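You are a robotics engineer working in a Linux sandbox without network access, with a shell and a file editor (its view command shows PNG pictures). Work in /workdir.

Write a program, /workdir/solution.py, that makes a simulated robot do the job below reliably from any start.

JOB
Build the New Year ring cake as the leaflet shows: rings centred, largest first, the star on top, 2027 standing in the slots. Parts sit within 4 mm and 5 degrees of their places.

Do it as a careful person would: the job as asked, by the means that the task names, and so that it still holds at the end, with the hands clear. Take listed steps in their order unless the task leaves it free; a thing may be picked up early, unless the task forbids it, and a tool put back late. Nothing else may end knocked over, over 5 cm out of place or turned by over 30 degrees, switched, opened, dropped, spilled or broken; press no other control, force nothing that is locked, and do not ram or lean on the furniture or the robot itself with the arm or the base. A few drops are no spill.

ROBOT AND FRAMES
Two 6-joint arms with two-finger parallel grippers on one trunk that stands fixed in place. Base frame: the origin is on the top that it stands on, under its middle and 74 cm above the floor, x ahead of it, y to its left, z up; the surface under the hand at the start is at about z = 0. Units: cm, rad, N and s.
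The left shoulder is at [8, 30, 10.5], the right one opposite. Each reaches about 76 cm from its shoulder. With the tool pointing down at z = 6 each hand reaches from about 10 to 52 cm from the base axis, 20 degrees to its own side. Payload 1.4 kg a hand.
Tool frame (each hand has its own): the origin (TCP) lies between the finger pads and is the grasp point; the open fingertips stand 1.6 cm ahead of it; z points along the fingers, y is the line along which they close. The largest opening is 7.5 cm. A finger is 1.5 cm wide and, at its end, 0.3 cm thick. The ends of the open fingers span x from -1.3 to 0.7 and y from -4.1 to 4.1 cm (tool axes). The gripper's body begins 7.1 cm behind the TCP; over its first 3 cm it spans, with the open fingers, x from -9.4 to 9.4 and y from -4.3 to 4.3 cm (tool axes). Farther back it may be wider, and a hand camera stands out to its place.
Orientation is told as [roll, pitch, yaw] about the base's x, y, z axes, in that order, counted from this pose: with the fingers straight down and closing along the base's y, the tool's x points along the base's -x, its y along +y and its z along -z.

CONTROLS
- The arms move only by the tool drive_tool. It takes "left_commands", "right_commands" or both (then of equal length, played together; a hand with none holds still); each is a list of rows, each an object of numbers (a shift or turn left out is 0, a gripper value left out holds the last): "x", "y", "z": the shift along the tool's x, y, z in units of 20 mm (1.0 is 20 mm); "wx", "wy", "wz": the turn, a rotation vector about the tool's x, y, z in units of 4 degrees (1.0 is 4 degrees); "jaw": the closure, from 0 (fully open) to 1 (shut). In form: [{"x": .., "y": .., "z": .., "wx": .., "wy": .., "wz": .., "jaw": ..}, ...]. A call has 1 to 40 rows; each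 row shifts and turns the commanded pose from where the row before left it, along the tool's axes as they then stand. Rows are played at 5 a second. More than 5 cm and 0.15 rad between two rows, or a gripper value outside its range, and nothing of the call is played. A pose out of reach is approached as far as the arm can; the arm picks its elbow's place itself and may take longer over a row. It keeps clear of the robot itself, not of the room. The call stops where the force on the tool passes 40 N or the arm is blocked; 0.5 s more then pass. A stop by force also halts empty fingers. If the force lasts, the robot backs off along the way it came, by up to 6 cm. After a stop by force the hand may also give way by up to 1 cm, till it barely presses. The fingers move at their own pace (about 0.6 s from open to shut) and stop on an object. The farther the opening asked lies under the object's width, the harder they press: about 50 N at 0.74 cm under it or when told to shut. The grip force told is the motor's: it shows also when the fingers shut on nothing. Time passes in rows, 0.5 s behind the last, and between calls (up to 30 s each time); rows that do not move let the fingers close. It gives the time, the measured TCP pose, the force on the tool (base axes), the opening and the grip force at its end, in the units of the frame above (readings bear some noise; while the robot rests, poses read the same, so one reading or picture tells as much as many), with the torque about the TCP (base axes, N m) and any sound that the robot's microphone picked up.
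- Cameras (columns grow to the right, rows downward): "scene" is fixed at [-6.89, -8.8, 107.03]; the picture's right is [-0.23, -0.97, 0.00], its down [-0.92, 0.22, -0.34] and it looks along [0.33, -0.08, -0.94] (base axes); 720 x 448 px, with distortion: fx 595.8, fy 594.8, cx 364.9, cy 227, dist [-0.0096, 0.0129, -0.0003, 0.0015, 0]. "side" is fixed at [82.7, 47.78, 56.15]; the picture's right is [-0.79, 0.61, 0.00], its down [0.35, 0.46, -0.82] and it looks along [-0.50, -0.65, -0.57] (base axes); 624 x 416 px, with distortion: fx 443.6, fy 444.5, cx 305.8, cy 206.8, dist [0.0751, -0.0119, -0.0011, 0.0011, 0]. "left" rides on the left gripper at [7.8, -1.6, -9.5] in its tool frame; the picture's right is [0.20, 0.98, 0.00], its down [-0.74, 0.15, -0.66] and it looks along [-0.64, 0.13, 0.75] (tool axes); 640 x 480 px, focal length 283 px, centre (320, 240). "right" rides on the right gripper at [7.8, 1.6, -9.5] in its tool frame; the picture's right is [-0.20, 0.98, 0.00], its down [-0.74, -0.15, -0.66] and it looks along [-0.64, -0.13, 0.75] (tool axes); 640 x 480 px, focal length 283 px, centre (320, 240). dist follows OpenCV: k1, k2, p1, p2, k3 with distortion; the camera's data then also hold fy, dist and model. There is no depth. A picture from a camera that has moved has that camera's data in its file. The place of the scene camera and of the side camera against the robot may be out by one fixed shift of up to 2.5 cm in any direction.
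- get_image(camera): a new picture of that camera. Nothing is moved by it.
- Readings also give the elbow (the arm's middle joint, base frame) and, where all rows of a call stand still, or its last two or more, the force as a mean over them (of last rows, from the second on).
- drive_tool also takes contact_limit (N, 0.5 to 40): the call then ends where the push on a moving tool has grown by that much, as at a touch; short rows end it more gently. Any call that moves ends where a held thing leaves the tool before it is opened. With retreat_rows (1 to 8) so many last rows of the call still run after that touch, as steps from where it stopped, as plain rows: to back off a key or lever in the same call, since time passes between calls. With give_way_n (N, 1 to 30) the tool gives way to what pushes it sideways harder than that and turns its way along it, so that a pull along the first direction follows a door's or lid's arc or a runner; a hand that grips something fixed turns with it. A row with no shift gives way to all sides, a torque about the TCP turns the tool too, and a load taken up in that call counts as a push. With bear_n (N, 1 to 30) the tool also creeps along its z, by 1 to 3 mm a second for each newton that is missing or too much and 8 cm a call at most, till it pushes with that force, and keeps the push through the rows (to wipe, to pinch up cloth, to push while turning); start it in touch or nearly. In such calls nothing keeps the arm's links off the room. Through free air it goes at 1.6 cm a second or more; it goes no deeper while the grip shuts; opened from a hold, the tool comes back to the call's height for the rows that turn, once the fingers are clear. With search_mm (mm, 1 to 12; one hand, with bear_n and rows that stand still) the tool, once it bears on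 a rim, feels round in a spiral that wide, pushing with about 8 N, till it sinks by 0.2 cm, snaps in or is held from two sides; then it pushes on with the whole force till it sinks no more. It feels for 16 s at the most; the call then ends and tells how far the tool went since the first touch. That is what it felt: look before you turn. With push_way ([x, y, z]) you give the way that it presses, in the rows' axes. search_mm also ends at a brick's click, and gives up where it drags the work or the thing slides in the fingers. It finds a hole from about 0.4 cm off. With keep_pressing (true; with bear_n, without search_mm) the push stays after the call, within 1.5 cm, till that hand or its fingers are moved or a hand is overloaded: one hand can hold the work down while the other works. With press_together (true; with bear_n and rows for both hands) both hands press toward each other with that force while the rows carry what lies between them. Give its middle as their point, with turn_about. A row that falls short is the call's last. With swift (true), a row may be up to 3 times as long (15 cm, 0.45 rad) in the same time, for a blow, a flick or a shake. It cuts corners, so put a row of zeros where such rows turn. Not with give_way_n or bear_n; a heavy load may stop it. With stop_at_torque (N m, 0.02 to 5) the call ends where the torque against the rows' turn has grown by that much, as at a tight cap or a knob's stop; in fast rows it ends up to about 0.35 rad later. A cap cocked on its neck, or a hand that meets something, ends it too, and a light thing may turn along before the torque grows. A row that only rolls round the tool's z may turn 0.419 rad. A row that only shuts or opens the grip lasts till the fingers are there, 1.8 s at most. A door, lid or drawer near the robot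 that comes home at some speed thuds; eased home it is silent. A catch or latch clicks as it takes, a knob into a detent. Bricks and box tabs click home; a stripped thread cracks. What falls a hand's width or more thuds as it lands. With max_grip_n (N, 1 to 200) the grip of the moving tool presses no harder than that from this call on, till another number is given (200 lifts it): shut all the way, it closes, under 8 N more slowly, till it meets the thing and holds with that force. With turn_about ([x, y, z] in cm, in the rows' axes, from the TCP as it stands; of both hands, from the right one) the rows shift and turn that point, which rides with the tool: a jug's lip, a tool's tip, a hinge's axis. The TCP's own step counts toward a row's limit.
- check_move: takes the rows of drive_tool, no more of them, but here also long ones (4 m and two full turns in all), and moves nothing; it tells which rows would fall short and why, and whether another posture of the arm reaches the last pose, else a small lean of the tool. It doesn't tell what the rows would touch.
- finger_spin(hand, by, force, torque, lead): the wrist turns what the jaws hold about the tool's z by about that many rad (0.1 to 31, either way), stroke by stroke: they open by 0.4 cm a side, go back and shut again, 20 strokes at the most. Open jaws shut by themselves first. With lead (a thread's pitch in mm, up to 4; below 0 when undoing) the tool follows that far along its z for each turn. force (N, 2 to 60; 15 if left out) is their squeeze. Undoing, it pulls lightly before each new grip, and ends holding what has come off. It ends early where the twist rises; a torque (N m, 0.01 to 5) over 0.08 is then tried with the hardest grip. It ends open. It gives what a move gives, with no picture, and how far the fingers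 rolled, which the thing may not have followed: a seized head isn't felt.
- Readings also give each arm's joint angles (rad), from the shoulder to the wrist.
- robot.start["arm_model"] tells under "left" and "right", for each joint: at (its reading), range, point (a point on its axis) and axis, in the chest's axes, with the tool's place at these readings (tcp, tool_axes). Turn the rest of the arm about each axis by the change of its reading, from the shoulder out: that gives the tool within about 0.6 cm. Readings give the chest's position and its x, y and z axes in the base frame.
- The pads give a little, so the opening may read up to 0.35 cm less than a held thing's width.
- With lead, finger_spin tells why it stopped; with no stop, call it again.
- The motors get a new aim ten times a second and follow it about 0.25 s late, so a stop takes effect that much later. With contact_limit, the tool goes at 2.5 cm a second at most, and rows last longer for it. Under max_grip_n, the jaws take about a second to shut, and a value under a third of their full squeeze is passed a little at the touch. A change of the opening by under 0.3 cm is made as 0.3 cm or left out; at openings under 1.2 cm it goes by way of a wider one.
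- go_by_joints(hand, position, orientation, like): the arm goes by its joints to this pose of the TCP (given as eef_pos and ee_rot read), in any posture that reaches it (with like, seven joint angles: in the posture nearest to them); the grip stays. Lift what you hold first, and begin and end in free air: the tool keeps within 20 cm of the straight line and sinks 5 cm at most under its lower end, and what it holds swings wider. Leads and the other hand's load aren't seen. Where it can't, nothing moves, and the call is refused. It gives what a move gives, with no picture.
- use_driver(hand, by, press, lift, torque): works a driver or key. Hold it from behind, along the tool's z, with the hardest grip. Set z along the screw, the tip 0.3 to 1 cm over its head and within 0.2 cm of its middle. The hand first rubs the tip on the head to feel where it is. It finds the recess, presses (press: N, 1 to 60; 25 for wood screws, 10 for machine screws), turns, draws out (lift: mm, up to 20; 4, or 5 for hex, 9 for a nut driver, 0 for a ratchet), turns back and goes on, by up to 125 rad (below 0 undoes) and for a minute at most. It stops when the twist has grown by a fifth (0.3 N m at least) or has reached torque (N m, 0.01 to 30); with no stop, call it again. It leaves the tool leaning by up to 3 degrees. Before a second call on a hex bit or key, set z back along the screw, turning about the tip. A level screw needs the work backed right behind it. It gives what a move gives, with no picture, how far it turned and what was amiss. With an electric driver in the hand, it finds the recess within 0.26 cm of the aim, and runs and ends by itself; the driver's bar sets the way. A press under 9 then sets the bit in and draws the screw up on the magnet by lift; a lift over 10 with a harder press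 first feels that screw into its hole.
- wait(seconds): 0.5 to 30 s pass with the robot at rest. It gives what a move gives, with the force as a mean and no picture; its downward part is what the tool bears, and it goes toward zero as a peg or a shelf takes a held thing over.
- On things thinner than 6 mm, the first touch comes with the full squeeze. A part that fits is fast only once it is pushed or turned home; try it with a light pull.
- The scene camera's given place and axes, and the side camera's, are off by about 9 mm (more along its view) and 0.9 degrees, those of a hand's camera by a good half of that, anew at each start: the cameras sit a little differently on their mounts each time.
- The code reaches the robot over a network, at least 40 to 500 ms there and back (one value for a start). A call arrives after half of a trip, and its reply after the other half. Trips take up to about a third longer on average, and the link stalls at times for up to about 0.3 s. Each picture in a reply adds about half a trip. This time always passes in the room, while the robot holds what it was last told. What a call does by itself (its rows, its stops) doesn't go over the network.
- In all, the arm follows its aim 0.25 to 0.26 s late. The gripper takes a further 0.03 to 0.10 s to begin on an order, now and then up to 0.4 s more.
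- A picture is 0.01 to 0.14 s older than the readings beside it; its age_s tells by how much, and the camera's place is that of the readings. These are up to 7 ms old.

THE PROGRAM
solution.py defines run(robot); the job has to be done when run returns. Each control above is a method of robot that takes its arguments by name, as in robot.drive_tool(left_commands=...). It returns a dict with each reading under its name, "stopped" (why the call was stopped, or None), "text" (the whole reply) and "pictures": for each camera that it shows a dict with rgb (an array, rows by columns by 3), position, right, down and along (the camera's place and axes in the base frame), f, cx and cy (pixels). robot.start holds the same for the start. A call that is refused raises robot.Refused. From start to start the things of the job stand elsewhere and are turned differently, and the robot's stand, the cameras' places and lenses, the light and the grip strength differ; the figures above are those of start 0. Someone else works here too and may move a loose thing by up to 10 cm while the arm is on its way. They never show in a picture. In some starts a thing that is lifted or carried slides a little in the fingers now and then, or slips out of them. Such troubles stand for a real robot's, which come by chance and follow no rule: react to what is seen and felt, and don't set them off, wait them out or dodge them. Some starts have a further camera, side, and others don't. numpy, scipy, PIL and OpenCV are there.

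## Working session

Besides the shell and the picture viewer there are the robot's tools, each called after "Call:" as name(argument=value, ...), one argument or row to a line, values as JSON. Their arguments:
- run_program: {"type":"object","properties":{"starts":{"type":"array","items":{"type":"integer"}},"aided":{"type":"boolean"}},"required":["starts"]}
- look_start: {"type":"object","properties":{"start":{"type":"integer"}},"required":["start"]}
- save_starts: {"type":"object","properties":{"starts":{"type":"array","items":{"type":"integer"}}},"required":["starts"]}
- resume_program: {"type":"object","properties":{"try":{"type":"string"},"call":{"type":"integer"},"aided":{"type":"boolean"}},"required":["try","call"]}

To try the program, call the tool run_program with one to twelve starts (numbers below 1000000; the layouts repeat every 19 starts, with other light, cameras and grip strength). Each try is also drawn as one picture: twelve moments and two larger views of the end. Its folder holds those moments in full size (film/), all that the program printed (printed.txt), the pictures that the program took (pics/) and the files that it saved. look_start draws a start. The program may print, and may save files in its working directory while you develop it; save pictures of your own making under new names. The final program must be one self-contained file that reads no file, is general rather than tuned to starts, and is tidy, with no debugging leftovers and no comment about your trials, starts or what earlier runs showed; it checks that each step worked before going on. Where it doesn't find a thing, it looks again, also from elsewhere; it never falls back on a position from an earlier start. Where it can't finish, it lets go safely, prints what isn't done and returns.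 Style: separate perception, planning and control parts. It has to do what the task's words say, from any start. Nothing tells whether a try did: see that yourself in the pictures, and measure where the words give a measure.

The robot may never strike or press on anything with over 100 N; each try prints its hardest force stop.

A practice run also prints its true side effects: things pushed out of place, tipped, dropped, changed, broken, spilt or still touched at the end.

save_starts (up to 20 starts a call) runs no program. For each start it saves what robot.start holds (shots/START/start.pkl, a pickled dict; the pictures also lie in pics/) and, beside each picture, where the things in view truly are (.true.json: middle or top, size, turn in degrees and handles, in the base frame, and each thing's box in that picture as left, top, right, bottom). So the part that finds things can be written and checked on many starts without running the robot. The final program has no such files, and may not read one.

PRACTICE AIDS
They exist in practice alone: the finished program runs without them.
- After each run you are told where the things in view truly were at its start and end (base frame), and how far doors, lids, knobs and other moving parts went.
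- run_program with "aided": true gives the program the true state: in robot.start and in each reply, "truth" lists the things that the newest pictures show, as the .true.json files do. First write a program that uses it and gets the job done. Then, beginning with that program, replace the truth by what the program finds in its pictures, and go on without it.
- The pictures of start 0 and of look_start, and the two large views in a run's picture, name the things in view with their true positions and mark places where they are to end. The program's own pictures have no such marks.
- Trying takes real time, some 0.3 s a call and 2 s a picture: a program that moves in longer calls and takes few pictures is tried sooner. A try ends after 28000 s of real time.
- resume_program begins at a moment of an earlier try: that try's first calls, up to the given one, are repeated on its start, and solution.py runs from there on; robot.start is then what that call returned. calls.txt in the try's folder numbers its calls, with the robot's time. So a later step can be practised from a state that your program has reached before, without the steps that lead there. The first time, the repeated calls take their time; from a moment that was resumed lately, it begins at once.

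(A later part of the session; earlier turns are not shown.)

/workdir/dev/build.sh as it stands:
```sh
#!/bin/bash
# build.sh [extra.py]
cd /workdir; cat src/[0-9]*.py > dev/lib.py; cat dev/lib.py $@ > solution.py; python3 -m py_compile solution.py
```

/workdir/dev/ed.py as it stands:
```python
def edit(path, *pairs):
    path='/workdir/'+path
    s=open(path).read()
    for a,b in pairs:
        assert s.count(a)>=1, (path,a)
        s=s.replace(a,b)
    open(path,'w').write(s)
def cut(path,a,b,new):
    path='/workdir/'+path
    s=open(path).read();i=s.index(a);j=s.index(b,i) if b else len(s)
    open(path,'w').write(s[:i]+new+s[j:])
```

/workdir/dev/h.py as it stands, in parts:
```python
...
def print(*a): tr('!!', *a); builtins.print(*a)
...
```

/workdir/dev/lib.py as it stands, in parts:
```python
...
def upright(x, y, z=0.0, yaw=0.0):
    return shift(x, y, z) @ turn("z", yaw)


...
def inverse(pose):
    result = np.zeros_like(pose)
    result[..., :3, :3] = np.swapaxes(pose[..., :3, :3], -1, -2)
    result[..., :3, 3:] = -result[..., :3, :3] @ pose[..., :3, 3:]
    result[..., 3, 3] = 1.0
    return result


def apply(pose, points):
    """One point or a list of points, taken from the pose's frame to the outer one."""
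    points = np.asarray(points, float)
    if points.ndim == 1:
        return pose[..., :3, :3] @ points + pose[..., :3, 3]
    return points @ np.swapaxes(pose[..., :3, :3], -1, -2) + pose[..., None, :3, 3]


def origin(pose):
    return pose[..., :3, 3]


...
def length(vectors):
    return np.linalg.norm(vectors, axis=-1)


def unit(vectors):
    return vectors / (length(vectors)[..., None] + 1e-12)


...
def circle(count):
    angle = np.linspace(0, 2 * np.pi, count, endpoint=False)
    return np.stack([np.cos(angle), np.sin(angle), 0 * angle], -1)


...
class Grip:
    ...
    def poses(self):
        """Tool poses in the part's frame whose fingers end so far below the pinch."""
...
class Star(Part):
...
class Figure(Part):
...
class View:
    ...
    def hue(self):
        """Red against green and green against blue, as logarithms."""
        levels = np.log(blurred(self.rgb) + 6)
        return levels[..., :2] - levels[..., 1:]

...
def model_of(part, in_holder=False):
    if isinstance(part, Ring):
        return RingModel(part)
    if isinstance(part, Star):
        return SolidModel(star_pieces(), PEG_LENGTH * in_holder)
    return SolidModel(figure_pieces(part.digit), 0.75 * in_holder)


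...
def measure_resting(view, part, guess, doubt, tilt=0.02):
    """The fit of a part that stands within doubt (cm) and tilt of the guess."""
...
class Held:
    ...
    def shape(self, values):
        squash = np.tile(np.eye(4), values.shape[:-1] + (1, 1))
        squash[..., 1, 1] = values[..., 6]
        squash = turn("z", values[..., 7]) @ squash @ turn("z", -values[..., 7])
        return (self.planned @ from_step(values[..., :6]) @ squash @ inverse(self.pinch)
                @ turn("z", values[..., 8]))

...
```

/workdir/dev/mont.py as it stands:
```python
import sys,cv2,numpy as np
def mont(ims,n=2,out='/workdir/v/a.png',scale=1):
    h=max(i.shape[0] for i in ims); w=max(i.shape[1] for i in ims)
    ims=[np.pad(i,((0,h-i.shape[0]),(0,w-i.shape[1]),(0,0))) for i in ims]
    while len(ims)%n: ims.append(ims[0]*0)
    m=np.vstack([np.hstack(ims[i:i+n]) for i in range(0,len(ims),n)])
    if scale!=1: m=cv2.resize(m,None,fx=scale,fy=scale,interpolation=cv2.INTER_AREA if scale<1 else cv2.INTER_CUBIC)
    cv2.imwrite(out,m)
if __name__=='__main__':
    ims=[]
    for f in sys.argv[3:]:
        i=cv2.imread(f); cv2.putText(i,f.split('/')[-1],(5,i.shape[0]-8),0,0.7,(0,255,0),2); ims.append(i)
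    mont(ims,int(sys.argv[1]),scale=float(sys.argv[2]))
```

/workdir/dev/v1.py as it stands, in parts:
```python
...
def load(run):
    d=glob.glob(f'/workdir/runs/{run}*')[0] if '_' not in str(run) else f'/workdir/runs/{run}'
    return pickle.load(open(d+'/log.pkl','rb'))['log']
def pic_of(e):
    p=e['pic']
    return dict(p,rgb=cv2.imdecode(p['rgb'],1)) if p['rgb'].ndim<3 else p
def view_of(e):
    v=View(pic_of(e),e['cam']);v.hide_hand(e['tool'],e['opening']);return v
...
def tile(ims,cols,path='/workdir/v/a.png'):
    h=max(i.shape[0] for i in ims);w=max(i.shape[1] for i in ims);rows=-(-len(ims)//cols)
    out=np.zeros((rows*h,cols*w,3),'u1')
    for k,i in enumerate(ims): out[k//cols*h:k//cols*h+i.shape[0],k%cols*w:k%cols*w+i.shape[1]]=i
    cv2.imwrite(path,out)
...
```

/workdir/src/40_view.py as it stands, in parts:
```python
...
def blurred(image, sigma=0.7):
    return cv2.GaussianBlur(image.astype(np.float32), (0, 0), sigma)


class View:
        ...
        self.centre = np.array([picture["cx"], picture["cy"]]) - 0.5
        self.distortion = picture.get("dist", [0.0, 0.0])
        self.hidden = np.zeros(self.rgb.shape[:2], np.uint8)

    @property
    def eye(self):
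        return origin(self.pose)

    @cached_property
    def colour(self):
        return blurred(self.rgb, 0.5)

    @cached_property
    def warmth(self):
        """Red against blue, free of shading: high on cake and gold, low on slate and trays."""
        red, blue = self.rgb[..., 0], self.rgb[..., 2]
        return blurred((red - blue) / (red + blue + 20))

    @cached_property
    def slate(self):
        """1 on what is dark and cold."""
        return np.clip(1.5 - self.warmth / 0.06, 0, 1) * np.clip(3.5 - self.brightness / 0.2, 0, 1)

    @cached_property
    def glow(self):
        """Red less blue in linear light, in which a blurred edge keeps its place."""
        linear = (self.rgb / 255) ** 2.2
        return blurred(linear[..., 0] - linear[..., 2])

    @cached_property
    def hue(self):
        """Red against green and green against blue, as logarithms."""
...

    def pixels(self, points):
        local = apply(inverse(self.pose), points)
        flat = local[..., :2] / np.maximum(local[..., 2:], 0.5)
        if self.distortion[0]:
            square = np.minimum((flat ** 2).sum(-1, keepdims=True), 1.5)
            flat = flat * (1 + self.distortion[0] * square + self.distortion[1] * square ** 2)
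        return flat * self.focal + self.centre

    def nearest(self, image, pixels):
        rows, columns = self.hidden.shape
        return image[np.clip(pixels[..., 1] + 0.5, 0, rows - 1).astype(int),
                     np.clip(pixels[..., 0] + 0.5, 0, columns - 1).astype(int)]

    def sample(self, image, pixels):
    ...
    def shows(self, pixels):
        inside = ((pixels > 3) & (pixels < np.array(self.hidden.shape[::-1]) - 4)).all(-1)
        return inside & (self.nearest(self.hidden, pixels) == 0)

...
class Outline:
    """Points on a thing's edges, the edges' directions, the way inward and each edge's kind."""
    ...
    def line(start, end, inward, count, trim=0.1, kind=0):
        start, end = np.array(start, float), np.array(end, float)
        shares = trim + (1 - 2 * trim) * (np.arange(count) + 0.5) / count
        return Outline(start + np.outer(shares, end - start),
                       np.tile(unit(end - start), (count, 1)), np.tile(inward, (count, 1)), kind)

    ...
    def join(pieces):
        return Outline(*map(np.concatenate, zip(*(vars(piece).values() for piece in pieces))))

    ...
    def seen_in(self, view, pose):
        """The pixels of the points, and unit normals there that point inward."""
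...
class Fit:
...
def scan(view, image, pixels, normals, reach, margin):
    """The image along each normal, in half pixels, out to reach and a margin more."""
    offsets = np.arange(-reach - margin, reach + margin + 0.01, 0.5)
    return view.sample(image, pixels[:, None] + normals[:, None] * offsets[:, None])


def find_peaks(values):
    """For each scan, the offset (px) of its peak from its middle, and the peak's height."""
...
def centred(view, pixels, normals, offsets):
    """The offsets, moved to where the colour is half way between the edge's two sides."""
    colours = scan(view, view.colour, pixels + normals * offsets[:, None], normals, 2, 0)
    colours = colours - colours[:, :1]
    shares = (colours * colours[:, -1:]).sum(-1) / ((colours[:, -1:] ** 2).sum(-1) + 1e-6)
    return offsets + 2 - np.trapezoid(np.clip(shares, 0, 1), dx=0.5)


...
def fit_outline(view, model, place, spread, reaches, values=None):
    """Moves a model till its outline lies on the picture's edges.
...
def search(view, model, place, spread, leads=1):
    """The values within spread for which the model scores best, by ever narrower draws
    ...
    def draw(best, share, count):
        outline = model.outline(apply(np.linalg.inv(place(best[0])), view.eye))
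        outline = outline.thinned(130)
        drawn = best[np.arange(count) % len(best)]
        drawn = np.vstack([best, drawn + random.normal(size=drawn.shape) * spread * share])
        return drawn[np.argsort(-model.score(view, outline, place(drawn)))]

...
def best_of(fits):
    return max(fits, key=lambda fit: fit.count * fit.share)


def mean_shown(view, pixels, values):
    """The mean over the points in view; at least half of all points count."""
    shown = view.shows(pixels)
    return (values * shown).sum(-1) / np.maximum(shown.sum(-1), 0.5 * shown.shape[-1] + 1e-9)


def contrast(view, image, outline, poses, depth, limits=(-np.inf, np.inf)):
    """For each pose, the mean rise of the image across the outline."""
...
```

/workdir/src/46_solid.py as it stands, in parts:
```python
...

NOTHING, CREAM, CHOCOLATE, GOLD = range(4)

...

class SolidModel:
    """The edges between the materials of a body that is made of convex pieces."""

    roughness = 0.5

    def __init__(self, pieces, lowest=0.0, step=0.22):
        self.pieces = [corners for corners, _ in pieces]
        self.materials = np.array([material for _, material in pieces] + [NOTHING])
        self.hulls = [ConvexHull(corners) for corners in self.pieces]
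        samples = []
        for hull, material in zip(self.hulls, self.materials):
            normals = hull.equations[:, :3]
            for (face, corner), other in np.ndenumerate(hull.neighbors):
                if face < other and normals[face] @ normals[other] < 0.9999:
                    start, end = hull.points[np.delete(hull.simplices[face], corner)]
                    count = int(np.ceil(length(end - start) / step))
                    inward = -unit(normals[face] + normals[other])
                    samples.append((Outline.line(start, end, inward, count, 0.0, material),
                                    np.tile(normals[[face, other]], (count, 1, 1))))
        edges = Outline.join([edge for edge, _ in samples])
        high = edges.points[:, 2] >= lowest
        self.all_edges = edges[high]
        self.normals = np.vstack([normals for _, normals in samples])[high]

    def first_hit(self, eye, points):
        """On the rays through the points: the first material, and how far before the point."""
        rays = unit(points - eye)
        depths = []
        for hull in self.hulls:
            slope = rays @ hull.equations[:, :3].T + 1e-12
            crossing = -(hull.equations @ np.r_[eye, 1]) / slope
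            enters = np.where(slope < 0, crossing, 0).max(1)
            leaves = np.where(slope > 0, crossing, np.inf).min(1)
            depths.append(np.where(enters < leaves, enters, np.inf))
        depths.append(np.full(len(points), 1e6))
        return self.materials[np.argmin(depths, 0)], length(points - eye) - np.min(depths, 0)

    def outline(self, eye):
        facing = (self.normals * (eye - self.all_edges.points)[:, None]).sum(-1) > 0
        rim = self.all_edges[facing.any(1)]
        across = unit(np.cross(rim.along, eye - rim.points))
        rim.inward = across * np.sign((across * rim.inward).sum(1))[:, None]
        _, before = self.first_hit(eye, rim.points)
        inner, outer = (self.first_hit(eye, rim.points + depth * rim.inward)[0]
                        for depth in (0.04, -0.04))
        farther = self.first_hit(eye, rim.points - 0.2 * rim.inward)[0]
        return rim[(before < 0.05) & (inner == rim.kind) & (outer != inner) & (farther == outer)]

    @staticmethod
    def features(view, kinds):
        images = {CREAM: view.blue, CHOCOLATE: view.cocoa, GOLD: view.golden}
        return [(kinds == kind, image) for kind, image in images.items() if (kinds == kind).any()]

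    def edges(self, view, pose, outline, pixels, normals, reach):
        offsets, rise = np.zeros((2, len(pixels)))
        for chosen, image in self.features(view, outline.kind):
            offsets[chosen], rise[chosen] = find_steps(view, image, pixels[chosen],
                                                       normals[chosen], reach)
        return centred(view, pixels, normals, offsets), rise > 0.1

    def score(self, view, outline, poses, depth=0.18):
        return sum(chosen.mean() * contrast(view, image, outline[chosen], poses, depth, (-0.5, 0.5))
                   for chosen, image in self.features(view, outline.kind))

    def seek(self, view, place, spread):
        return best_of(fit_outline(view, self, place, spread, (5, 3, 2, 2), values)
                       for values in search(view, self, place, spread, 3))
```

```bash
cd /workdir; for d in runs/029*; do echo == $d; cut -c1-250 $d/trace.txt | grep -v ' S .*ring'; grep ' S .*ring' $d/trace.txt | sed 's/.*err//; s/T0.0//' | tr -d '\n'; echo; done
```

```text
== runs/029_start11
  13 look_at [20.8 23.6  0.4] 0.0
  49 calibrated left 9 [ 0.48 -0.04] [-0.2  -0.14  0.06 -1.61 -0.61  2.19]
  49 look_at [20.8 23.6  0.4] 0.0
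  55     #10 recognise the star [21.29 24.13  0.19] Y177 err [ 0.11  0.02 -0.26] T0/0 | star 0.94/137 star 0.93/136 star 0.90/132 re 2 0.25/18 re 2 0.27/25 re 2 0.23/22 re 0 0.34/33 re 0 0.34/33 re 0 0.34/33 re 7 0.44/52 re 7 0.44/47 re 7 0.28/32
  55     #10 recognise | re 2 0.37/17 re 2 0.23/22 re 2 0.23/21 re 0 0.44/38 re 0 0.44/38 re 0 0.34/51 re 7 0.44/52 re 7 0.44/47 re 7 0.28/32
  55 look_at [17.2  7.2  0.4] 0.0
  70     #11 recognise a figure 2 [16.73  6.43  0.79] Y-26 err [-0.   -0.28 -0.01] T0/0 | re 2 0.94/79 re 2 0.65/77 re 2 0.94/79 re 0 0.26/31 re 0 0.25/19 re 0 0.41/41 re 7 0.82/81 re 7 0.82/81 re 7 0.81/81
  70     #11 recognise a figure 2 [14.    0.8   0.66] Y-25 err [-0.08 -0.5  -0.14] T1/0 | re 2 0.98/52 re 2 0.60/42 re 2 0.98/55 re 0 0.47/34 re 0 0.47/34 re 0 0.48/31 re 7 0.82/81 re 7 0.82/81 re 7 0.81/81
  70     #11 recognise a figure 7 [19.41 11.79  0.74] Y-27 err [ 0.05 -0.16 -0.06] T0/0 | re 0 0.27/38 re 0 0.27/38 re 0 0.35/44 re 7 0.82/81 re 7 0.82/81 re 7 0.81/81
  70     #11 recognise | re 0 0.30/12 re 0 0.30/12 re 0 0.37/16
  70 look_at [12.  -3.6  0.4] 0.0
  88     #12 recognise a figure 0 [11.36 -4.61  0.74] Y-25 err [-0.13 -0.41 -0.06] T0/0 | re 0 0.96/93 re 0 0.96/93 re 0 0.97/95
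  88 S the star err [ 0.1   0.04 -0.26] T0/0
  88 S a figure 2 err [-0.14 -0.51 -0.14] T0/0
  88 S a figure 0 err [-0.17 -0.42 -0.06] T0/0
  88 S a figure 2 err [-0.03 -0.27 -0.01] T0/0
  88 S a figure 7 err [ 0.04 -0.21 -0.06] T0/0
  99 END the 16.0 cm ring OFF [-16.4  34.2] z-0.8 T0 Y-2
  99 END the 14.8 cm ring OFF [  2.8 -40.5] z-2.2 T0 Y-10
  99 END the 13.6 cm ring OFF [-0.4 22.2] z-3.6 T0 Y-2
  99 END the 12.4 cm ring OFF [ -8.4 -25.9] z-5.0 T0 Y-10
  99 END the 11.2 cm ring OFF [-16.3 -39.4] z-6.4 T0 Y-10
  99 END the 10.0 cm ring OFF [ 3.  36.9] z-7.8 T0 Y-2
  99 END the 8.8 cm ring OFF [-16.4  34.2] z-9.2 T0 Y-2
  99 END the 7.6 cm ring OFF [  2.8 -40.5] z-10.6 T0 Y-10
  99 END the 6.4 cm ring OFF [-0.4 22.2] z-12.0 T0 Y-2
  99 END the 5.2 cm ring OFF [ -8.4 -25.9] z-13.4 T0 Y-10
  99 END the star OFF [-20.5  19.3] z-13.8 T0 Y-2
  99 END a figure 2 OFF [-14.75 -11.02] z-0.4 T0 Y-26
  99 END a figure 0 OFF [-17.35 -11.51] z-0.4 T0 Y-26
  99 END a figure 2 OFF [-12.15   4.41] z-0.4 T0 Y-26
  99 END a figure 7 OFF [-9.55 14.72] z-0.4 T0 Y-26
  99 cpu 36
 [ 0.17 -0.11  0.  ]  [-0.42  0.03  0.  ]  [ 0.07 -0.03  0.  ]  [-0.17  0.16  0.  ]  [-0.28  0.17  0.  ]  [ 0.19 -0.31  0.  ]  [ 0.17 -0.11  0.  ]  [-0.31  0.09  0.  ]  [ 0.12 -0.15  0.  ]  [-0.11  0.1   0.  ] 
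== runs/029_start15
  13 look_at [17.2 -7.2  0.4] 0.0
  46 calibrated right 9 [-3.28 -0.38] [ 0.51 -0.56  0.16 -3.24  1.11 -4.47]
  46 look_at [17.2 -7.2  0.4] 0.0
  55     #10 recognise the star [17.83 -6.81  0.46] Y177 err [0.01 0.33 0.  ] T1/0 | star 0.89/121 star 0.89/121 star 0.59/73 re 2 0.25/18 re 2 0.43/76 re 2 0.27/35 re 0 0.46/44 re 0 0.46/44 re 0 0.36/33 re 7 0.29/29 re 7 0.34/34 re 7 0.28/19
  55     #10 recognise a figure 7 [12.36 -0.47  0.63] Y-1 err [-1.18 17.25 -0.17] T0/0 | re 2 0.10/4 re 2 0.48/22 re 2 0.27/12 re 0 0.32/25 re 0 0.58/28 re 0 0.28/21 re 7 0.77/79 re 7 0.13/5 re 7 0.38/41
  55     #10 recognise | re 2 0.10/4 re 2 0.48/22 re 2 0.17/7 re 0 0.58/28 re 0 0.58/28 re 0 0.36/39
  55 look_at [ 14.  -24.4   0.4] 0.0
  72     #11 recognise a figure 2 [ 13.88 -23.81   0.75] Y2 err [ 0.06 -0.16 -0.05] T0/0 | re 2 0.85/90 re 2 0.87/69 re 2 0.28/13 re 0 0.54/43 re 0 0.56/44 re 0 0.36/26
  72     #11 recognise a figure 2 [ 14.21 -29.8    0.69] Y2 err [ 0.05 -0.18 -0.11] T0/0 | re 2 0.87/67 re 2 0.92/71 re 2 0.28/13 re 0 0.54/43 re 0 0.56/44 re 0 0.36/26
  72     #11 recognise | re 0 0.54/43 re 0 0.56/44 re 0 0.36/26
  72 look_at [ 14.  -17.6   0.4] 0.0
  83     #12 recognise | re 0 0.39/14 re 0 0.39/14 re 0 0.19/7
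  83 look_at [ 14.  -17.6   0.4] 1.3
  88     #13 recognise a figure 0 [ 12.4  -16.38   0.47] Y-179 err [-1.61 19.23 -0.37] T9/0 | re 0 0.42/75 re 0 0.42/75 re 0 0.82/59
  88 S the star err [0.02 0.39 0.01] T0/0
  88 S a figure 2 err [ 0.04 -0.18 -0.11] T0/0
  88 S a figure 0 err [-1.61 19.23 -0.37] T9/0
  88 S a figure 2 err [ 0.06 -0.19 -0.05] T0/0
  88 S a figure 7 err [-1.22 17.25 -0.17] T0/0
 101 END the 16.0 cm ring OFF [-14.7  34.5] z-0.8 T0 Y-2
 101 END the 14.8 cm ring OFF [ -7.4 -36.2] z-2.2 T0 Y-1
 101 END the 13.6 cm ring OFF [ 1.2 22.3] z-3.6 T0 Y-2
 101 END the 12.4 cm ring OFF [-20.6 -23.3] z-5.0 T0 Y-1
 101 END the 11.2 cm ring OFF [-26.4 -37.9] z-6.4 T0 Y-1
 101 END the 10.0 cm ring OFF [ 4.7 37. ] z-7.8 T0 Y-2
 101 END the 8.8 cm ring OFF [-14.7  34.5] z-9.2 T0 Y-2
 101 END the 7.6 cm ring OFF [ -7.4 -36.2] z-10.6 T0 Y-1
 101 END the 6.4 cm ring OFF [ 1.2 22.3] z-12.0 T0 Y-2
 101 END the 5.2 cm ring OFF [-20.6 -23.3] z-13.4 T0 Y-1
 101 END the star OFF [-19.   19.6] z-13.8 T0 Y-2
 101 END a figure 2 OFF [-10.05 -10.32] z-0.4 T0 Y3
 101 END a figure 0 OFF [ -9.75 -11.31] z-0.4 T0 Y3
 101 END a figure 2 OFF [-10.35   5.71] z-0.4 T0 Y3
 101 END a figure 7 OFF [-10.55  16.62] z-0.4 T0 Y3
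 101 cpu 36
 [ 0.01 -0.29  0.  ]  [0.11 0.18 0.  ]  [-0.22 -0.1   0.  ]  [0.27 0.15 0.  ]  [0.02 0.09 0.  ]  [-0.07 -0.41  0.  ]  [ 0.01 -0.29  0.  ]  [-0.01  0.07  0.  ]  [-0.22 -0.1   0.  ]  [0.21 0.09 0.  ] 
== runs/029_start8
  13 look_at [20.  -2.8  0.4] 0.0
  47 calibrated right 9 [-0.23 -0.64] [-0.94  0.22  0.31  0.65  0.06 -0.81]
  47 look_at [20.  -2.8  0.4] 0.0
  56     #10 recognise the star [20.41 -2.27  0.46] Y-178 err [-0.13  0.5   0.01] T1/0 | star 0.89/119 star 0.89/119 star 0.89/121 re 2 0.23/7 re 2 0.17/39 re 2 0.47/21 re 0 0.54/52 re 0 0.54/52 re 0 0.40/37 re 7 0.35/40 re 7 0.28/29 re 7 0.49/58
  56     #10 recognise | re 2 0.23/7 re 2 0.47/21 re 2 0.39/46 re 0 0.29/10 re 0 0.32/15 re 0 0.32/15 re 7 0.35/40 re 7 0.49/58 re 7 0.40/54
  56 look_at [ 22.8 -13.6   0.4] 0.0
  70     #11 recognise a figure 2 [ 21.38 -18.54   0.55] Y169 err [ 0.19  0.31 -0.26] T1/0 | re 2 0.86/71 re 2 0.80/69 re 2 0.36/16 re 0 0.30/21 re 0 0.25/23 re 0 0.47/53 re 7 0.64/67 re 7 0.54/47 re 7 0.34/37
  70     #11 recognise | re 2 0.27/14 re 2 0.22/32 re 2 0.18/16 re 0 0.40/22 re 0 0.37/21 re 0 0.37/40 re 7 0.64/67 re 7 0.54/47 re 7 0.34/37
  70 look_at [ 22.8 -13.6   0.4] 1.3
  83     #12 recognise a figure 7 [ 22.38 -12.76   0.78] Y-11 err [-0.01  0.22 -0.02] T1/0 | re 2 0.34/37 re 2 0.29/28 re 2 0.38/41 re 0 0.24/64 re 0 0.22/60 re 0 0.34/32 re 7 0.75/80 re 7 0.47/43 re 7 0.74/78
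  83     #12 recognise | re 2 0.44/19 re 2 0.45/21 re 2 0.18/29 re 0 0.46/23 re 0 0.46/23 re 0 0.31/9
  83 look_at [ 22.8 -13.6   0.4] -1.3
  96     #13 recognise | re 2 0.17/13 re 2 0.31/22 re 2 0.23/14 re 0 0.38/21 re 0 0.38/21 re 0 0.37/36
  96 look_at [ 42.  -54.8   0.4] 0.0
 104     #14 recognise | re 2 0.45/36 re 2 0.30/28 re 2 0.38/39 re 0 0.43/36 re 0 0.43/36 re 0 0.42/46
 104 look_at [ 42.  -54.8   0.4] 1.3
 114     #15 recognise | re 2 0.35/28 re 2 0.42/33 re 2 0.41/42 re 0 0.25/33 re 0 0.40/35 re 0 0.40/35
 114 look_at [ 42.  -54.8   0.4] -1.3
 124     #16 recognise | re 2 0.40/40 re 2 0.29/19 re 2 0.37/37 re 0 0.42/51 re 0 0.42/51 re 0 0.43/39
 124 look_at [ 20.4 -25.2   0.4] 0.0
 134     #17 recognise | re 2 0.60/51 re 2 0.35/41 re 2 0.64/88 re 0 0.46/52 re 0 0.46/52 re 0 0.30/28
 134 look_at [ 20.4 -25.2   0.4] 1.3
 141     #18 recognise a figure 0 [ 18.95 -30.5    0.76] Y-11 err [-0.08  0.09 -0.04] T1/0 | re 2 0.99/176 re 2 0.99/162 re 2 0.98/210 re 0 0.99/271 re 0 0.99/267 re 0 0.46/42
 141     #18 recognise a figure 2 [ 19.9  -24.73   0.89] Y-8 err [-0.12  0.01  0.09] T1/0 | re 2 0.99/176 re 2 0.99/162 re 2 0.98/210
 141 S the star err [-0.14  0.59  0.01] T0/0
 141 S a figure 2 err [-0.2   0.02  0.09] T0/0
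 141 S a figure 0 err [-0.08  0.14 -0.04] T0/0
 141 S a figure 2 err [ 0.12  0.33 -0.25] T0/0
 141 S a figure 7 err [-0.05  0.32 -0.02] T0/0
 154 END the 16.0 cm ring OFF [-21.1   34.51] z-0.8 T0 Y0
 154 END the 14.8 cm ring OFF [ -0.3  -34.09] z-2.2 T0 Y0
 154 END the 13.6 cm ring OFF [-4.4  23.71] z-3.6 T0 Y0
 154 END the 12.4 cm ring OFF [-14.2  -22.19] z-5.0 T0 Y0
 154 END the 11.2 cm ring OFF [-19.2  -37.09] z-6.4 T0 Y0
 154 END the 10.0 cm ring OFF [-2.   38.61] z-7.8 T0 Y0
 154 END the 8.8 cm ring OFF [-21.1   34.51] z-9.2 T0 Y0
 154 END the 7.6 cm ring OFF [ -0.3  -34.09] z-10.6 T0 Y0
 154 END the 6.4 cm ring OFF [-4.4  23.71] z-12.0 T0 Y0
 154 END the 5.2 cm ring OFF [-14.2  -22.19] z-13.4 T0 Y0
 154 END the star OFF [-24.2   19.41] z-13.8 T0 Y0
 154 END a figure 2 OFF [-11.39  -9.56] z-0.4 T0 Y-12
 154 END a figure 0 OFF [-12.57 -10.45] z-0.4 T0 Y-12
 154 END a figure 2 OFF [-10.64   6.37] z-0.4 T0 Y-12
 154 END a figure 7 OFF [-9.72 17.17] z-0.4 T0 Y-12
 154 cpu 60
 [-0.18 -0.34  0.  ]  [-0.17 -0.04  0.  ]  [-0.01 -0.25  0.  ]  [-0.12  0.09  0.  ]  [-0.02  0.23  0.  ]  [-0.02 -0.31  0.  ]  [-0.18 -0.34  0.  ]  [-0.14  0.07  0.  ]  [-0.01 -0.25  0.  ]  [-0.12  0.09  0.  ] 
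```

```bash
cd /workdir/dev; sed -i '/^for/d' /dev/null; python3 - <<'E'
from v1 import *
ims=[]
for r,ii in (('029_start15',(10,11,13)),('029_start8',(11,17,18))):
    L=load(r)
    for i in ii: ims.append(np.ascontiguousarray(pic_of(L[i])['rgb'][:,:,::-1])[::1,::1])
tile([cv2.resize(i,None,fx=.8,fy=.8,interpolation=cv2.INTER_AREA) for i in ims],3)
E
```

```text
sed: couldn't edit /dev/null: not a regular file
```

View /workdir/v/a.png

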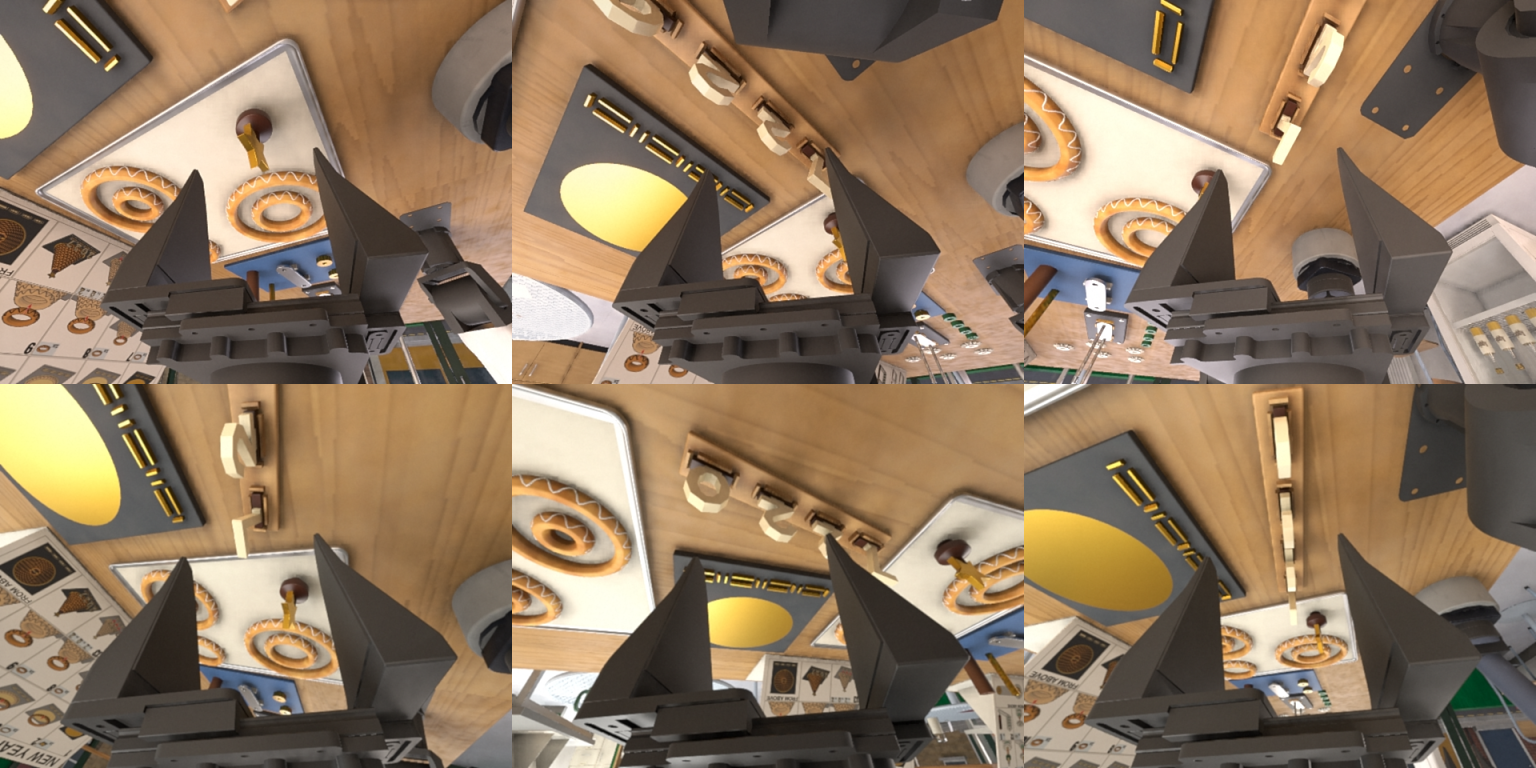

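```bash
cd /workdir/dev; python3 - <<'E'
from v1 import *
L=load('029_start8');v=view_of(L[17]);s=np.s_[40:240,200:480]
def g(a,lo,hi): return cv2.applyColorMap(np.clip((a[s]-lo)/(hi-lo)*255,0,255).astype('u1'),cv2.COLORMAP_VIRIDIS)
gr=np.sqrt((cv2.Sobel(v.levels,-1,1,0)**2+cv2.Sobel(v.levels,-1,0,1)**2).sum(2))/4
ims=[v.rgb[s][:,:,::-1].astype('u1'),g(v.blue,4,5.3),g(v.hue.sum(2),.2,1),g(gr,0,.3)]
tile([cv2.resize(i,None,fx=2.6,fy=2.6,interpolation=cv2.INTER_CUBIC) for i in ims],2)
E
```

```text
(no output)
```

View /workdir/v/a.png

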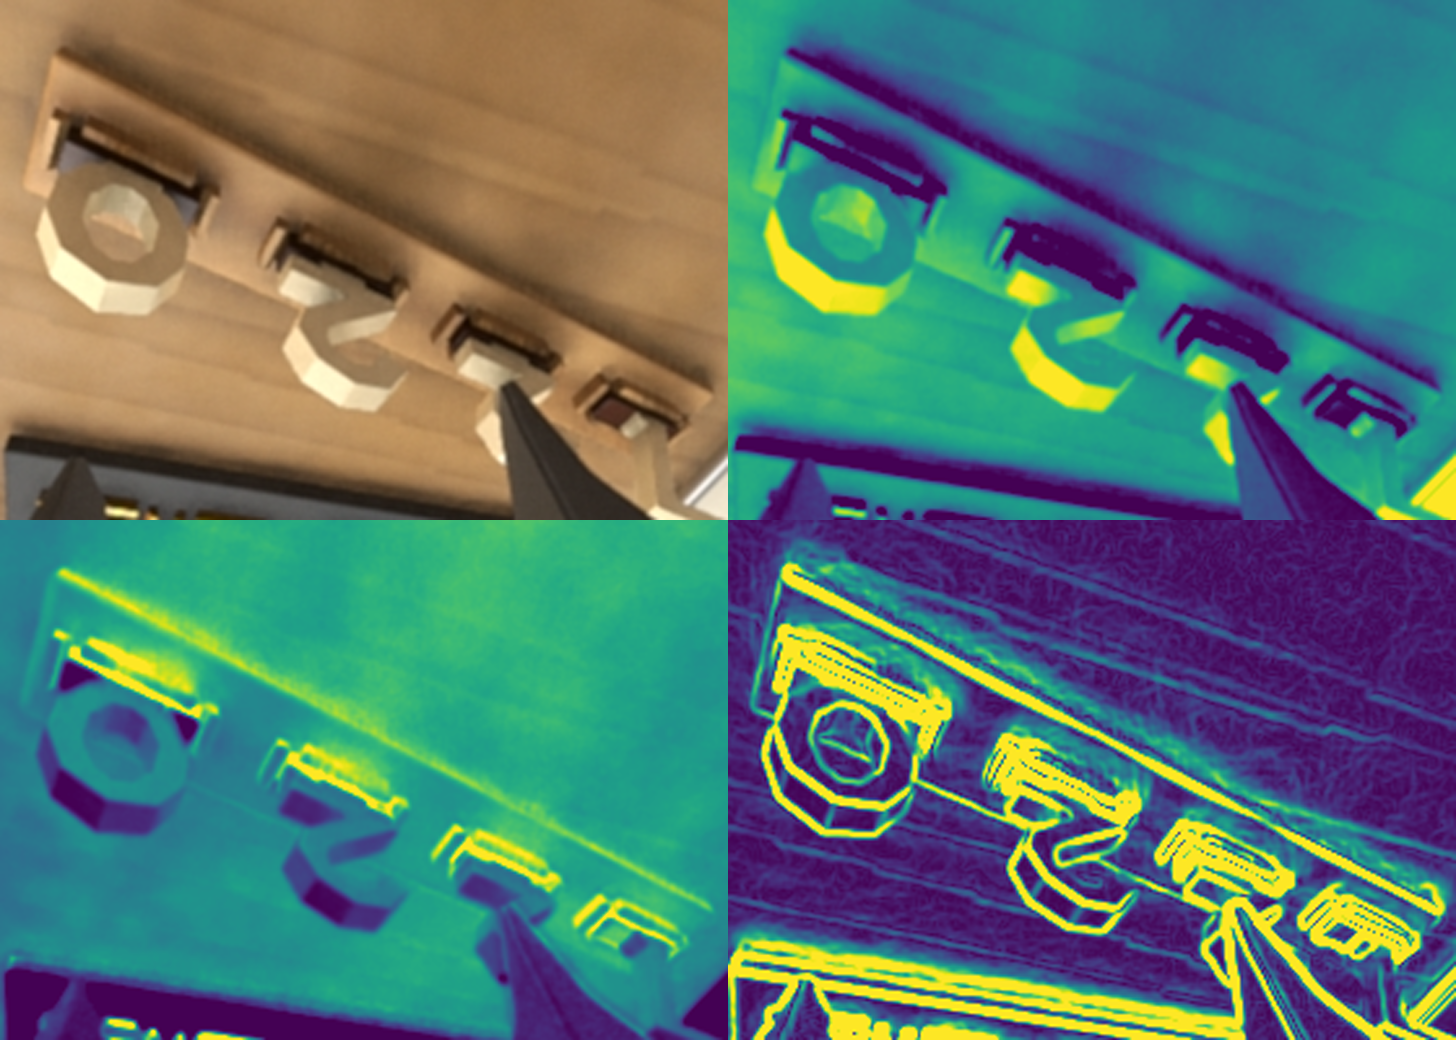

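```bash
cd /workdir/dev; cat s5.py; cp ../src/46_solid.py /tmp/46_old.py; cat > /tmp/e.py <<'E'
import sys; sys.path.insert(0,'/workdir/dev')
from ed import *
edit('src/46_solid.py',('NOTHING, CREAM, CHOCOLATE, GOLD = range(4)','NOTHING, CREAM, CHOCOLATE, GOLD, CREASE = range(5)'))
cut('src/46_solid.py','class SolidModel',None,'''class SolidModel:
    """The edges and creases of a body that is made of convex pieces."""

    roughness = 0.5

    def __init__(self, pieces, lowest=0.0, step=0.25):
        self.pieces = [corners for corners, _ in pieces]
        planes, samples = [], []
        for corners, material in pieces:
            hull = ConvexHull(corners)
            planes.append(np.unique(hull.equations.round(5), axis=0))
            normals = hull.equations[:, :3]
            for (face, corner), other in np.ndenumerate(hull.neighbors):
                if face < other and normals[face] @ normals[other] < 0.9999:
                    start, end = hull.points[np.delete(hull.simplices[face], corner)]
                    count = int(np.ceil(length(end - start) / step))
                    inward = -unit(normals[face] + normals[other])
                    samples.append((Outline.line(start, end, inward, count, 0.0, material),
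                                    np.tile(normals[[face, other]], (count, 1, 1))))
        edges = Outline.join([edge for edge, _ in samples])
        high = edges.points[:, 2] >= lowest
        self.all_edges = edges[high]
        self.normals = np.vstack([normals for _, normals in samples])[high]
        sizes = [len(piece) for piece in planes]
        self.planes, self.firsts = np.vstack(planes), np.cumsum([0] + sizes[:-1])
        self.materials = np.repeat([material for _, material in pieces], sizes)

    def first_hit(self, eye, points):
        """On the rays through the points: the first face's normal and material, and how far
        before the point it lies."""
        slope = unit(points - eye) @ self.planes[:, :3].T + 1e-12
        crossing = -(self.planes @ np.r_[eye, 1]) / slope
        enters = np.maximum.reduceat(np.where(slope < 0, crossing, 0), self.firsts, 1)
        leaves = np.minimum.reduceat(np.where(slope > 0, crossing, np.inf), self.firsts, 1)
        depth = np.where(enters < leaves, enters, 1e6).min(1)
        face = np.abs(crossing - depth[:, None]).argmin(1)
        looks = np.c_[self.planes[face, :3], self.materials[face]] * (depth < 1e6)[:, None]
        return looks, length(points - eye) - depth

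    def outline(self, eye):
        facing = (self.normals * (eye - self.all_edges.points)[:, None]).sum(-1) > 0
        sharp = (self.normals[:, 0] * self.normals[:, 1]).sum(1) < 0.85
        rim = self.all_edges[facing.any(1) & (sharp | ~facing.all(1))]
        rim = rim[self.first_hit(eye, rim.points)[1] < 0.05]
        across = unit(np.cross(rim.along, eye - rim.points))
        rim.inward = across * np.where((across * rim.inward).sum(1) < 0, -1, 1)[:, None]
        deeper, inner, outer, farther = (self.first_hit(eye, rim.points + depth * rim.inward)[0]
                                         for depth in (0.14, 0.03, -0.03, -0.14))
        crease = inner[:, 3] == outer[:, 3]
        clear = ((inner[:, 3] == rim.kind) & (length(inner - outer) > 0.55)
                 & (length(outer - farther) < 0.55) & (~crease | (length(inner - deeper) < 0.55)))
        rim.kind = np.where(crease, CREASE, rim.kind)
        return rim[clear]

    def edges(self, view, pose, outline, pixels, normals, reach):
        """The nearest clear changes of colour that run along the outline."""
        levels = scan(view, view.levels, pixels, normals, reach, 1)
        change = length(levels[:, 4:] - levels[:, :-4])
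        nearness = 1 - 0.3 * np.linspace(-1, 1, change.shape[1]) ** 2
        offsets, clarity = find_peaks(change / (change + 0.2) * nearness)
        offsets = centred(view, pixels, normals, offsets)
        found = pixels + normals * offsets[:, None]
        across, along = (length(np.diff(scan(view, view.levels, found, way, 0, 1)[:, ::4], axis=1))
                         for way in (normals, normals[:, ::-1] * (1, -1)))
        return offsets, (clarity > 0.27) & (across > 1.7 * along)[:, 0]

    def score(self, view, outline, poses, depth=0.18):
        _, normals = outline.seen_in(view, poses[0])
        pixels = view.pixels(apply(poses, outline.points))
        score = 0.5 * mean_shown(view, pixels, view.edge_match(pixels, normals, depth > 0.25))
        for kind, image in ((CREAM, view.blue), (CHOCOLATE, view.cocoa), (GOLD, view.golden)):
            if (chosen := outline.kind == kind).any():
                score += chosen.mean() * contrast(view, image, outline[chosen], poses, depth,
                                                  (-0.5, 0.5))
        return score

    def seek(self, view, place, spread):
        return best_of(fit_outline(view, self, place, spread, (4, 3, 2, 2), values)
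                       for values in search(view, self, place, spread, 3))


''')
edit('src/40_view.py',('''    def pixels(self, points):''','''    @cached_property
    def edge_maps(self):
        """For eight directions, how clearly an edge across them is near: finely and roughly."""
        slopes = np.stack([cv2.Sobel(self.levels, -1, *order) / 4 for order in ((1, 0), (0, 1))], -1)
        size = length(slopes.reshape(*slopes.shape[:2], 6)) + 1e-6
        alignments = length(np.swapaxes(slopes @ np.float32(circle(16)[:8, :2].T), 2, 3))
        edges = (alignments / size[..., None]) ** 8 * np.clip(size / 0.15 - 0.4, 0, 1)[..., None]
        maps = np.array([blurred(cv2.dilate(edges, np.ones((width, width))), 0.5 * width + 0.5)
                         for width in (1, 3)])
        return maps - 0.7 * maps.mean(-1, keepdims=True)

    def edge_match(self, pixels, normals, roughly):
        directions = np.round(np.arctan2(normals[:, 1], normals[:, 0]) * 8 / np.pi).astype(int) % 8
        return self.edge_maps[int(roughly)][(*self.indices(pixels), directions)]

    def pixels(self, points):'''),
('''    def nearest(self, image, pixels):
        rows, columns = self.hidden.shape
        return image[np.clip(pixels[..., 1] + 0.5, 0, rows - 1).astype(int),
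                     np.clip(pixels[..., 0] + 0.5, 0, columns - 1).astype(int)]
''','''    def indices(self, pixels):
        rows, columns = self.hidden.shape
        return (np.clip(pixels[..., 1] + 0.5, 0, rows - 1).astype(int),
                np.clip(pixels[..., 0] + 0.5, 0, columns - 1).astype(int))

    def nearest(self, image, pixels):
        return image[self.indices(pixels)]
'''))
E
python3 /tmp/e.py; ./build.sh; cat > w5.py <<'E'
from v1 import *
import time
def truth_pose(e,t):
    B=e['truth']['slate cake board'];W=e['board']@inverse(upright(*B['centre'][:2],0,np.radians(B['yaw']+90)))
    return W@upright(*t['centre'][:2],t['foot_top_z'][0],np.radians(t['yaw']+90))
P={'chocolate star topper':Star(),'two0':Figure('2',0),'two1':Figure('2',2),'chocolate figure zero':Figure('0',1),'chocolate figure seven':Figure('7',3)}
if __name__=='__main__':
  ims=[]
  for r,ii in (('029_start15',(10,11,13)),('029_start8',(11,17,18))):
    L=load(r)
    for i in ii:
        e=L[i];v=view_of(e);im=None;o=[];t0=time.time()
        for k,p in P.items():
            g=truth_pose(e,e['truth'][k])
            if not v.shows(v.pixels(apply(g,[p.centre])))[0]: continue
            f=measure_resting(v,p,g,.4,.03);im=draw(v,model_of(p,True),f.pose,im,3);o.append('%s %.2f/%d %s'%(p.name[-4:],f.share,f.count,origin(f.pose)-origin(g)))
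        print(i,*o,'%.1fs'%(time.time()-t0));ims.append(im[:750,550:1450])
  tile([cv2.resize(i,None,fx=.7,fy=.7,interpolation=cv2.INTER_AREA) for i in ims],3)
E
python3 w5.py
```

```text
from v1 import *
import time
T=Table([np.eye(4)]*2);rng=np.random.default_rng(1)
R={}
t0=time.time()
for run in ['025_start6','026_start2','026_start7','026_start9']:
    L=load(run);seen={}
    for i,e in enumerate(L):
        if 'held' not in e or 'held' not in L[i-1] or 'held' not in L[i-2]: continue
        if run=='026_start2' and i>116: continue
        seen[e['part']]=seen.get(e['part'],0)+1
        if seen[e['part']]>2: continue
        p=T.parts[e['part']];v=view_of(e)
        def mk(vals):
            h=Held(p,p.grips[0],np.eye(4),np.eye(4));h.pinch=e['pinch'];h.planned=e['planned'];h.values=vals.copy();h.seen=True;return h
        ref=mk(e['after']);ref.seen=False;ref.update(v,e['tool']);ref.update(v,e['tool'])
        for d in ([.6,0,0],[-.6,0,0],[0,0,.5]):
            h=mk(ref.values+np.r_[d,np.zeros(6)]);s=h.update(v,e['tool'])
            er=length(apply(inverse(h.flat_grasp),p.centre)-apply(inverse(ref.flat_grasp),p.centre))
            k='big' if e['part']<7 else 'small' if e['part']<10 else 'star' if e['part']==10 else 'fig'
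            R.setdefault(k,[]).append(er)
            if er>.25 and k!='big': print(run,i,k,d,'%.2f'%s,(h.values-ref.values)[:7],'ref %.2f'%ref.update(v,e['tool'],False))
for k,r in R.items(): r=np.array(r);print(k,len(r),'<.1 %.2f <.25 %.2f'%((r<.1).mean(),(r<.25).mean()),np.sort(r)[-6:])
print(time.time()-t0)
10 star 0.80/136 [-0.    0.38  0.06] 0.4s
11 re 2 0.78/115 [ 0.08 -0.11 -0.1 ] re 2 0.83/118 [ 0.07 -0.18 -0.1 ] re 0 0.67/68 [ 0.04 -0.25 -0.15] re 7 0.68/71 [ 0.05 -0.05 -0.05] 0.9s
13 re 2 0.71/91 [ 0.03  0.07 -0.06] re 7 0.67/80 [ 0.    0.19 -0.01] 0.5s
11 star 0.81/144 [0.02 0.59 0.05] re 2 0.81/122 [ 0.07  0.24 -0.06] re 7 0.76/104 [ 0.09  0.4  -0.02] 0.7s
17 star 0.75/138 [-0.13  0.45 -0.08] re 2 0.69/132 [-0.02  0.09 -0.08] re 0 0.74/148 [-0.04  0.05 -0.2 ] re 7 0.45/47 [-0.15  0.17  0.14] 0.9s
18 star 0.68/121 [-0.1   0.29 -0.05] re 2 0.72/91 [-0.07  0.17  0.03] re 2 0.85/214 [-0.19  0.1  -0.03] re 0 0.89/229 [-0.08  0.12 -0.04] re 7 0.50/85 [-0.13 -0.02 -0.06] 1.2s
```

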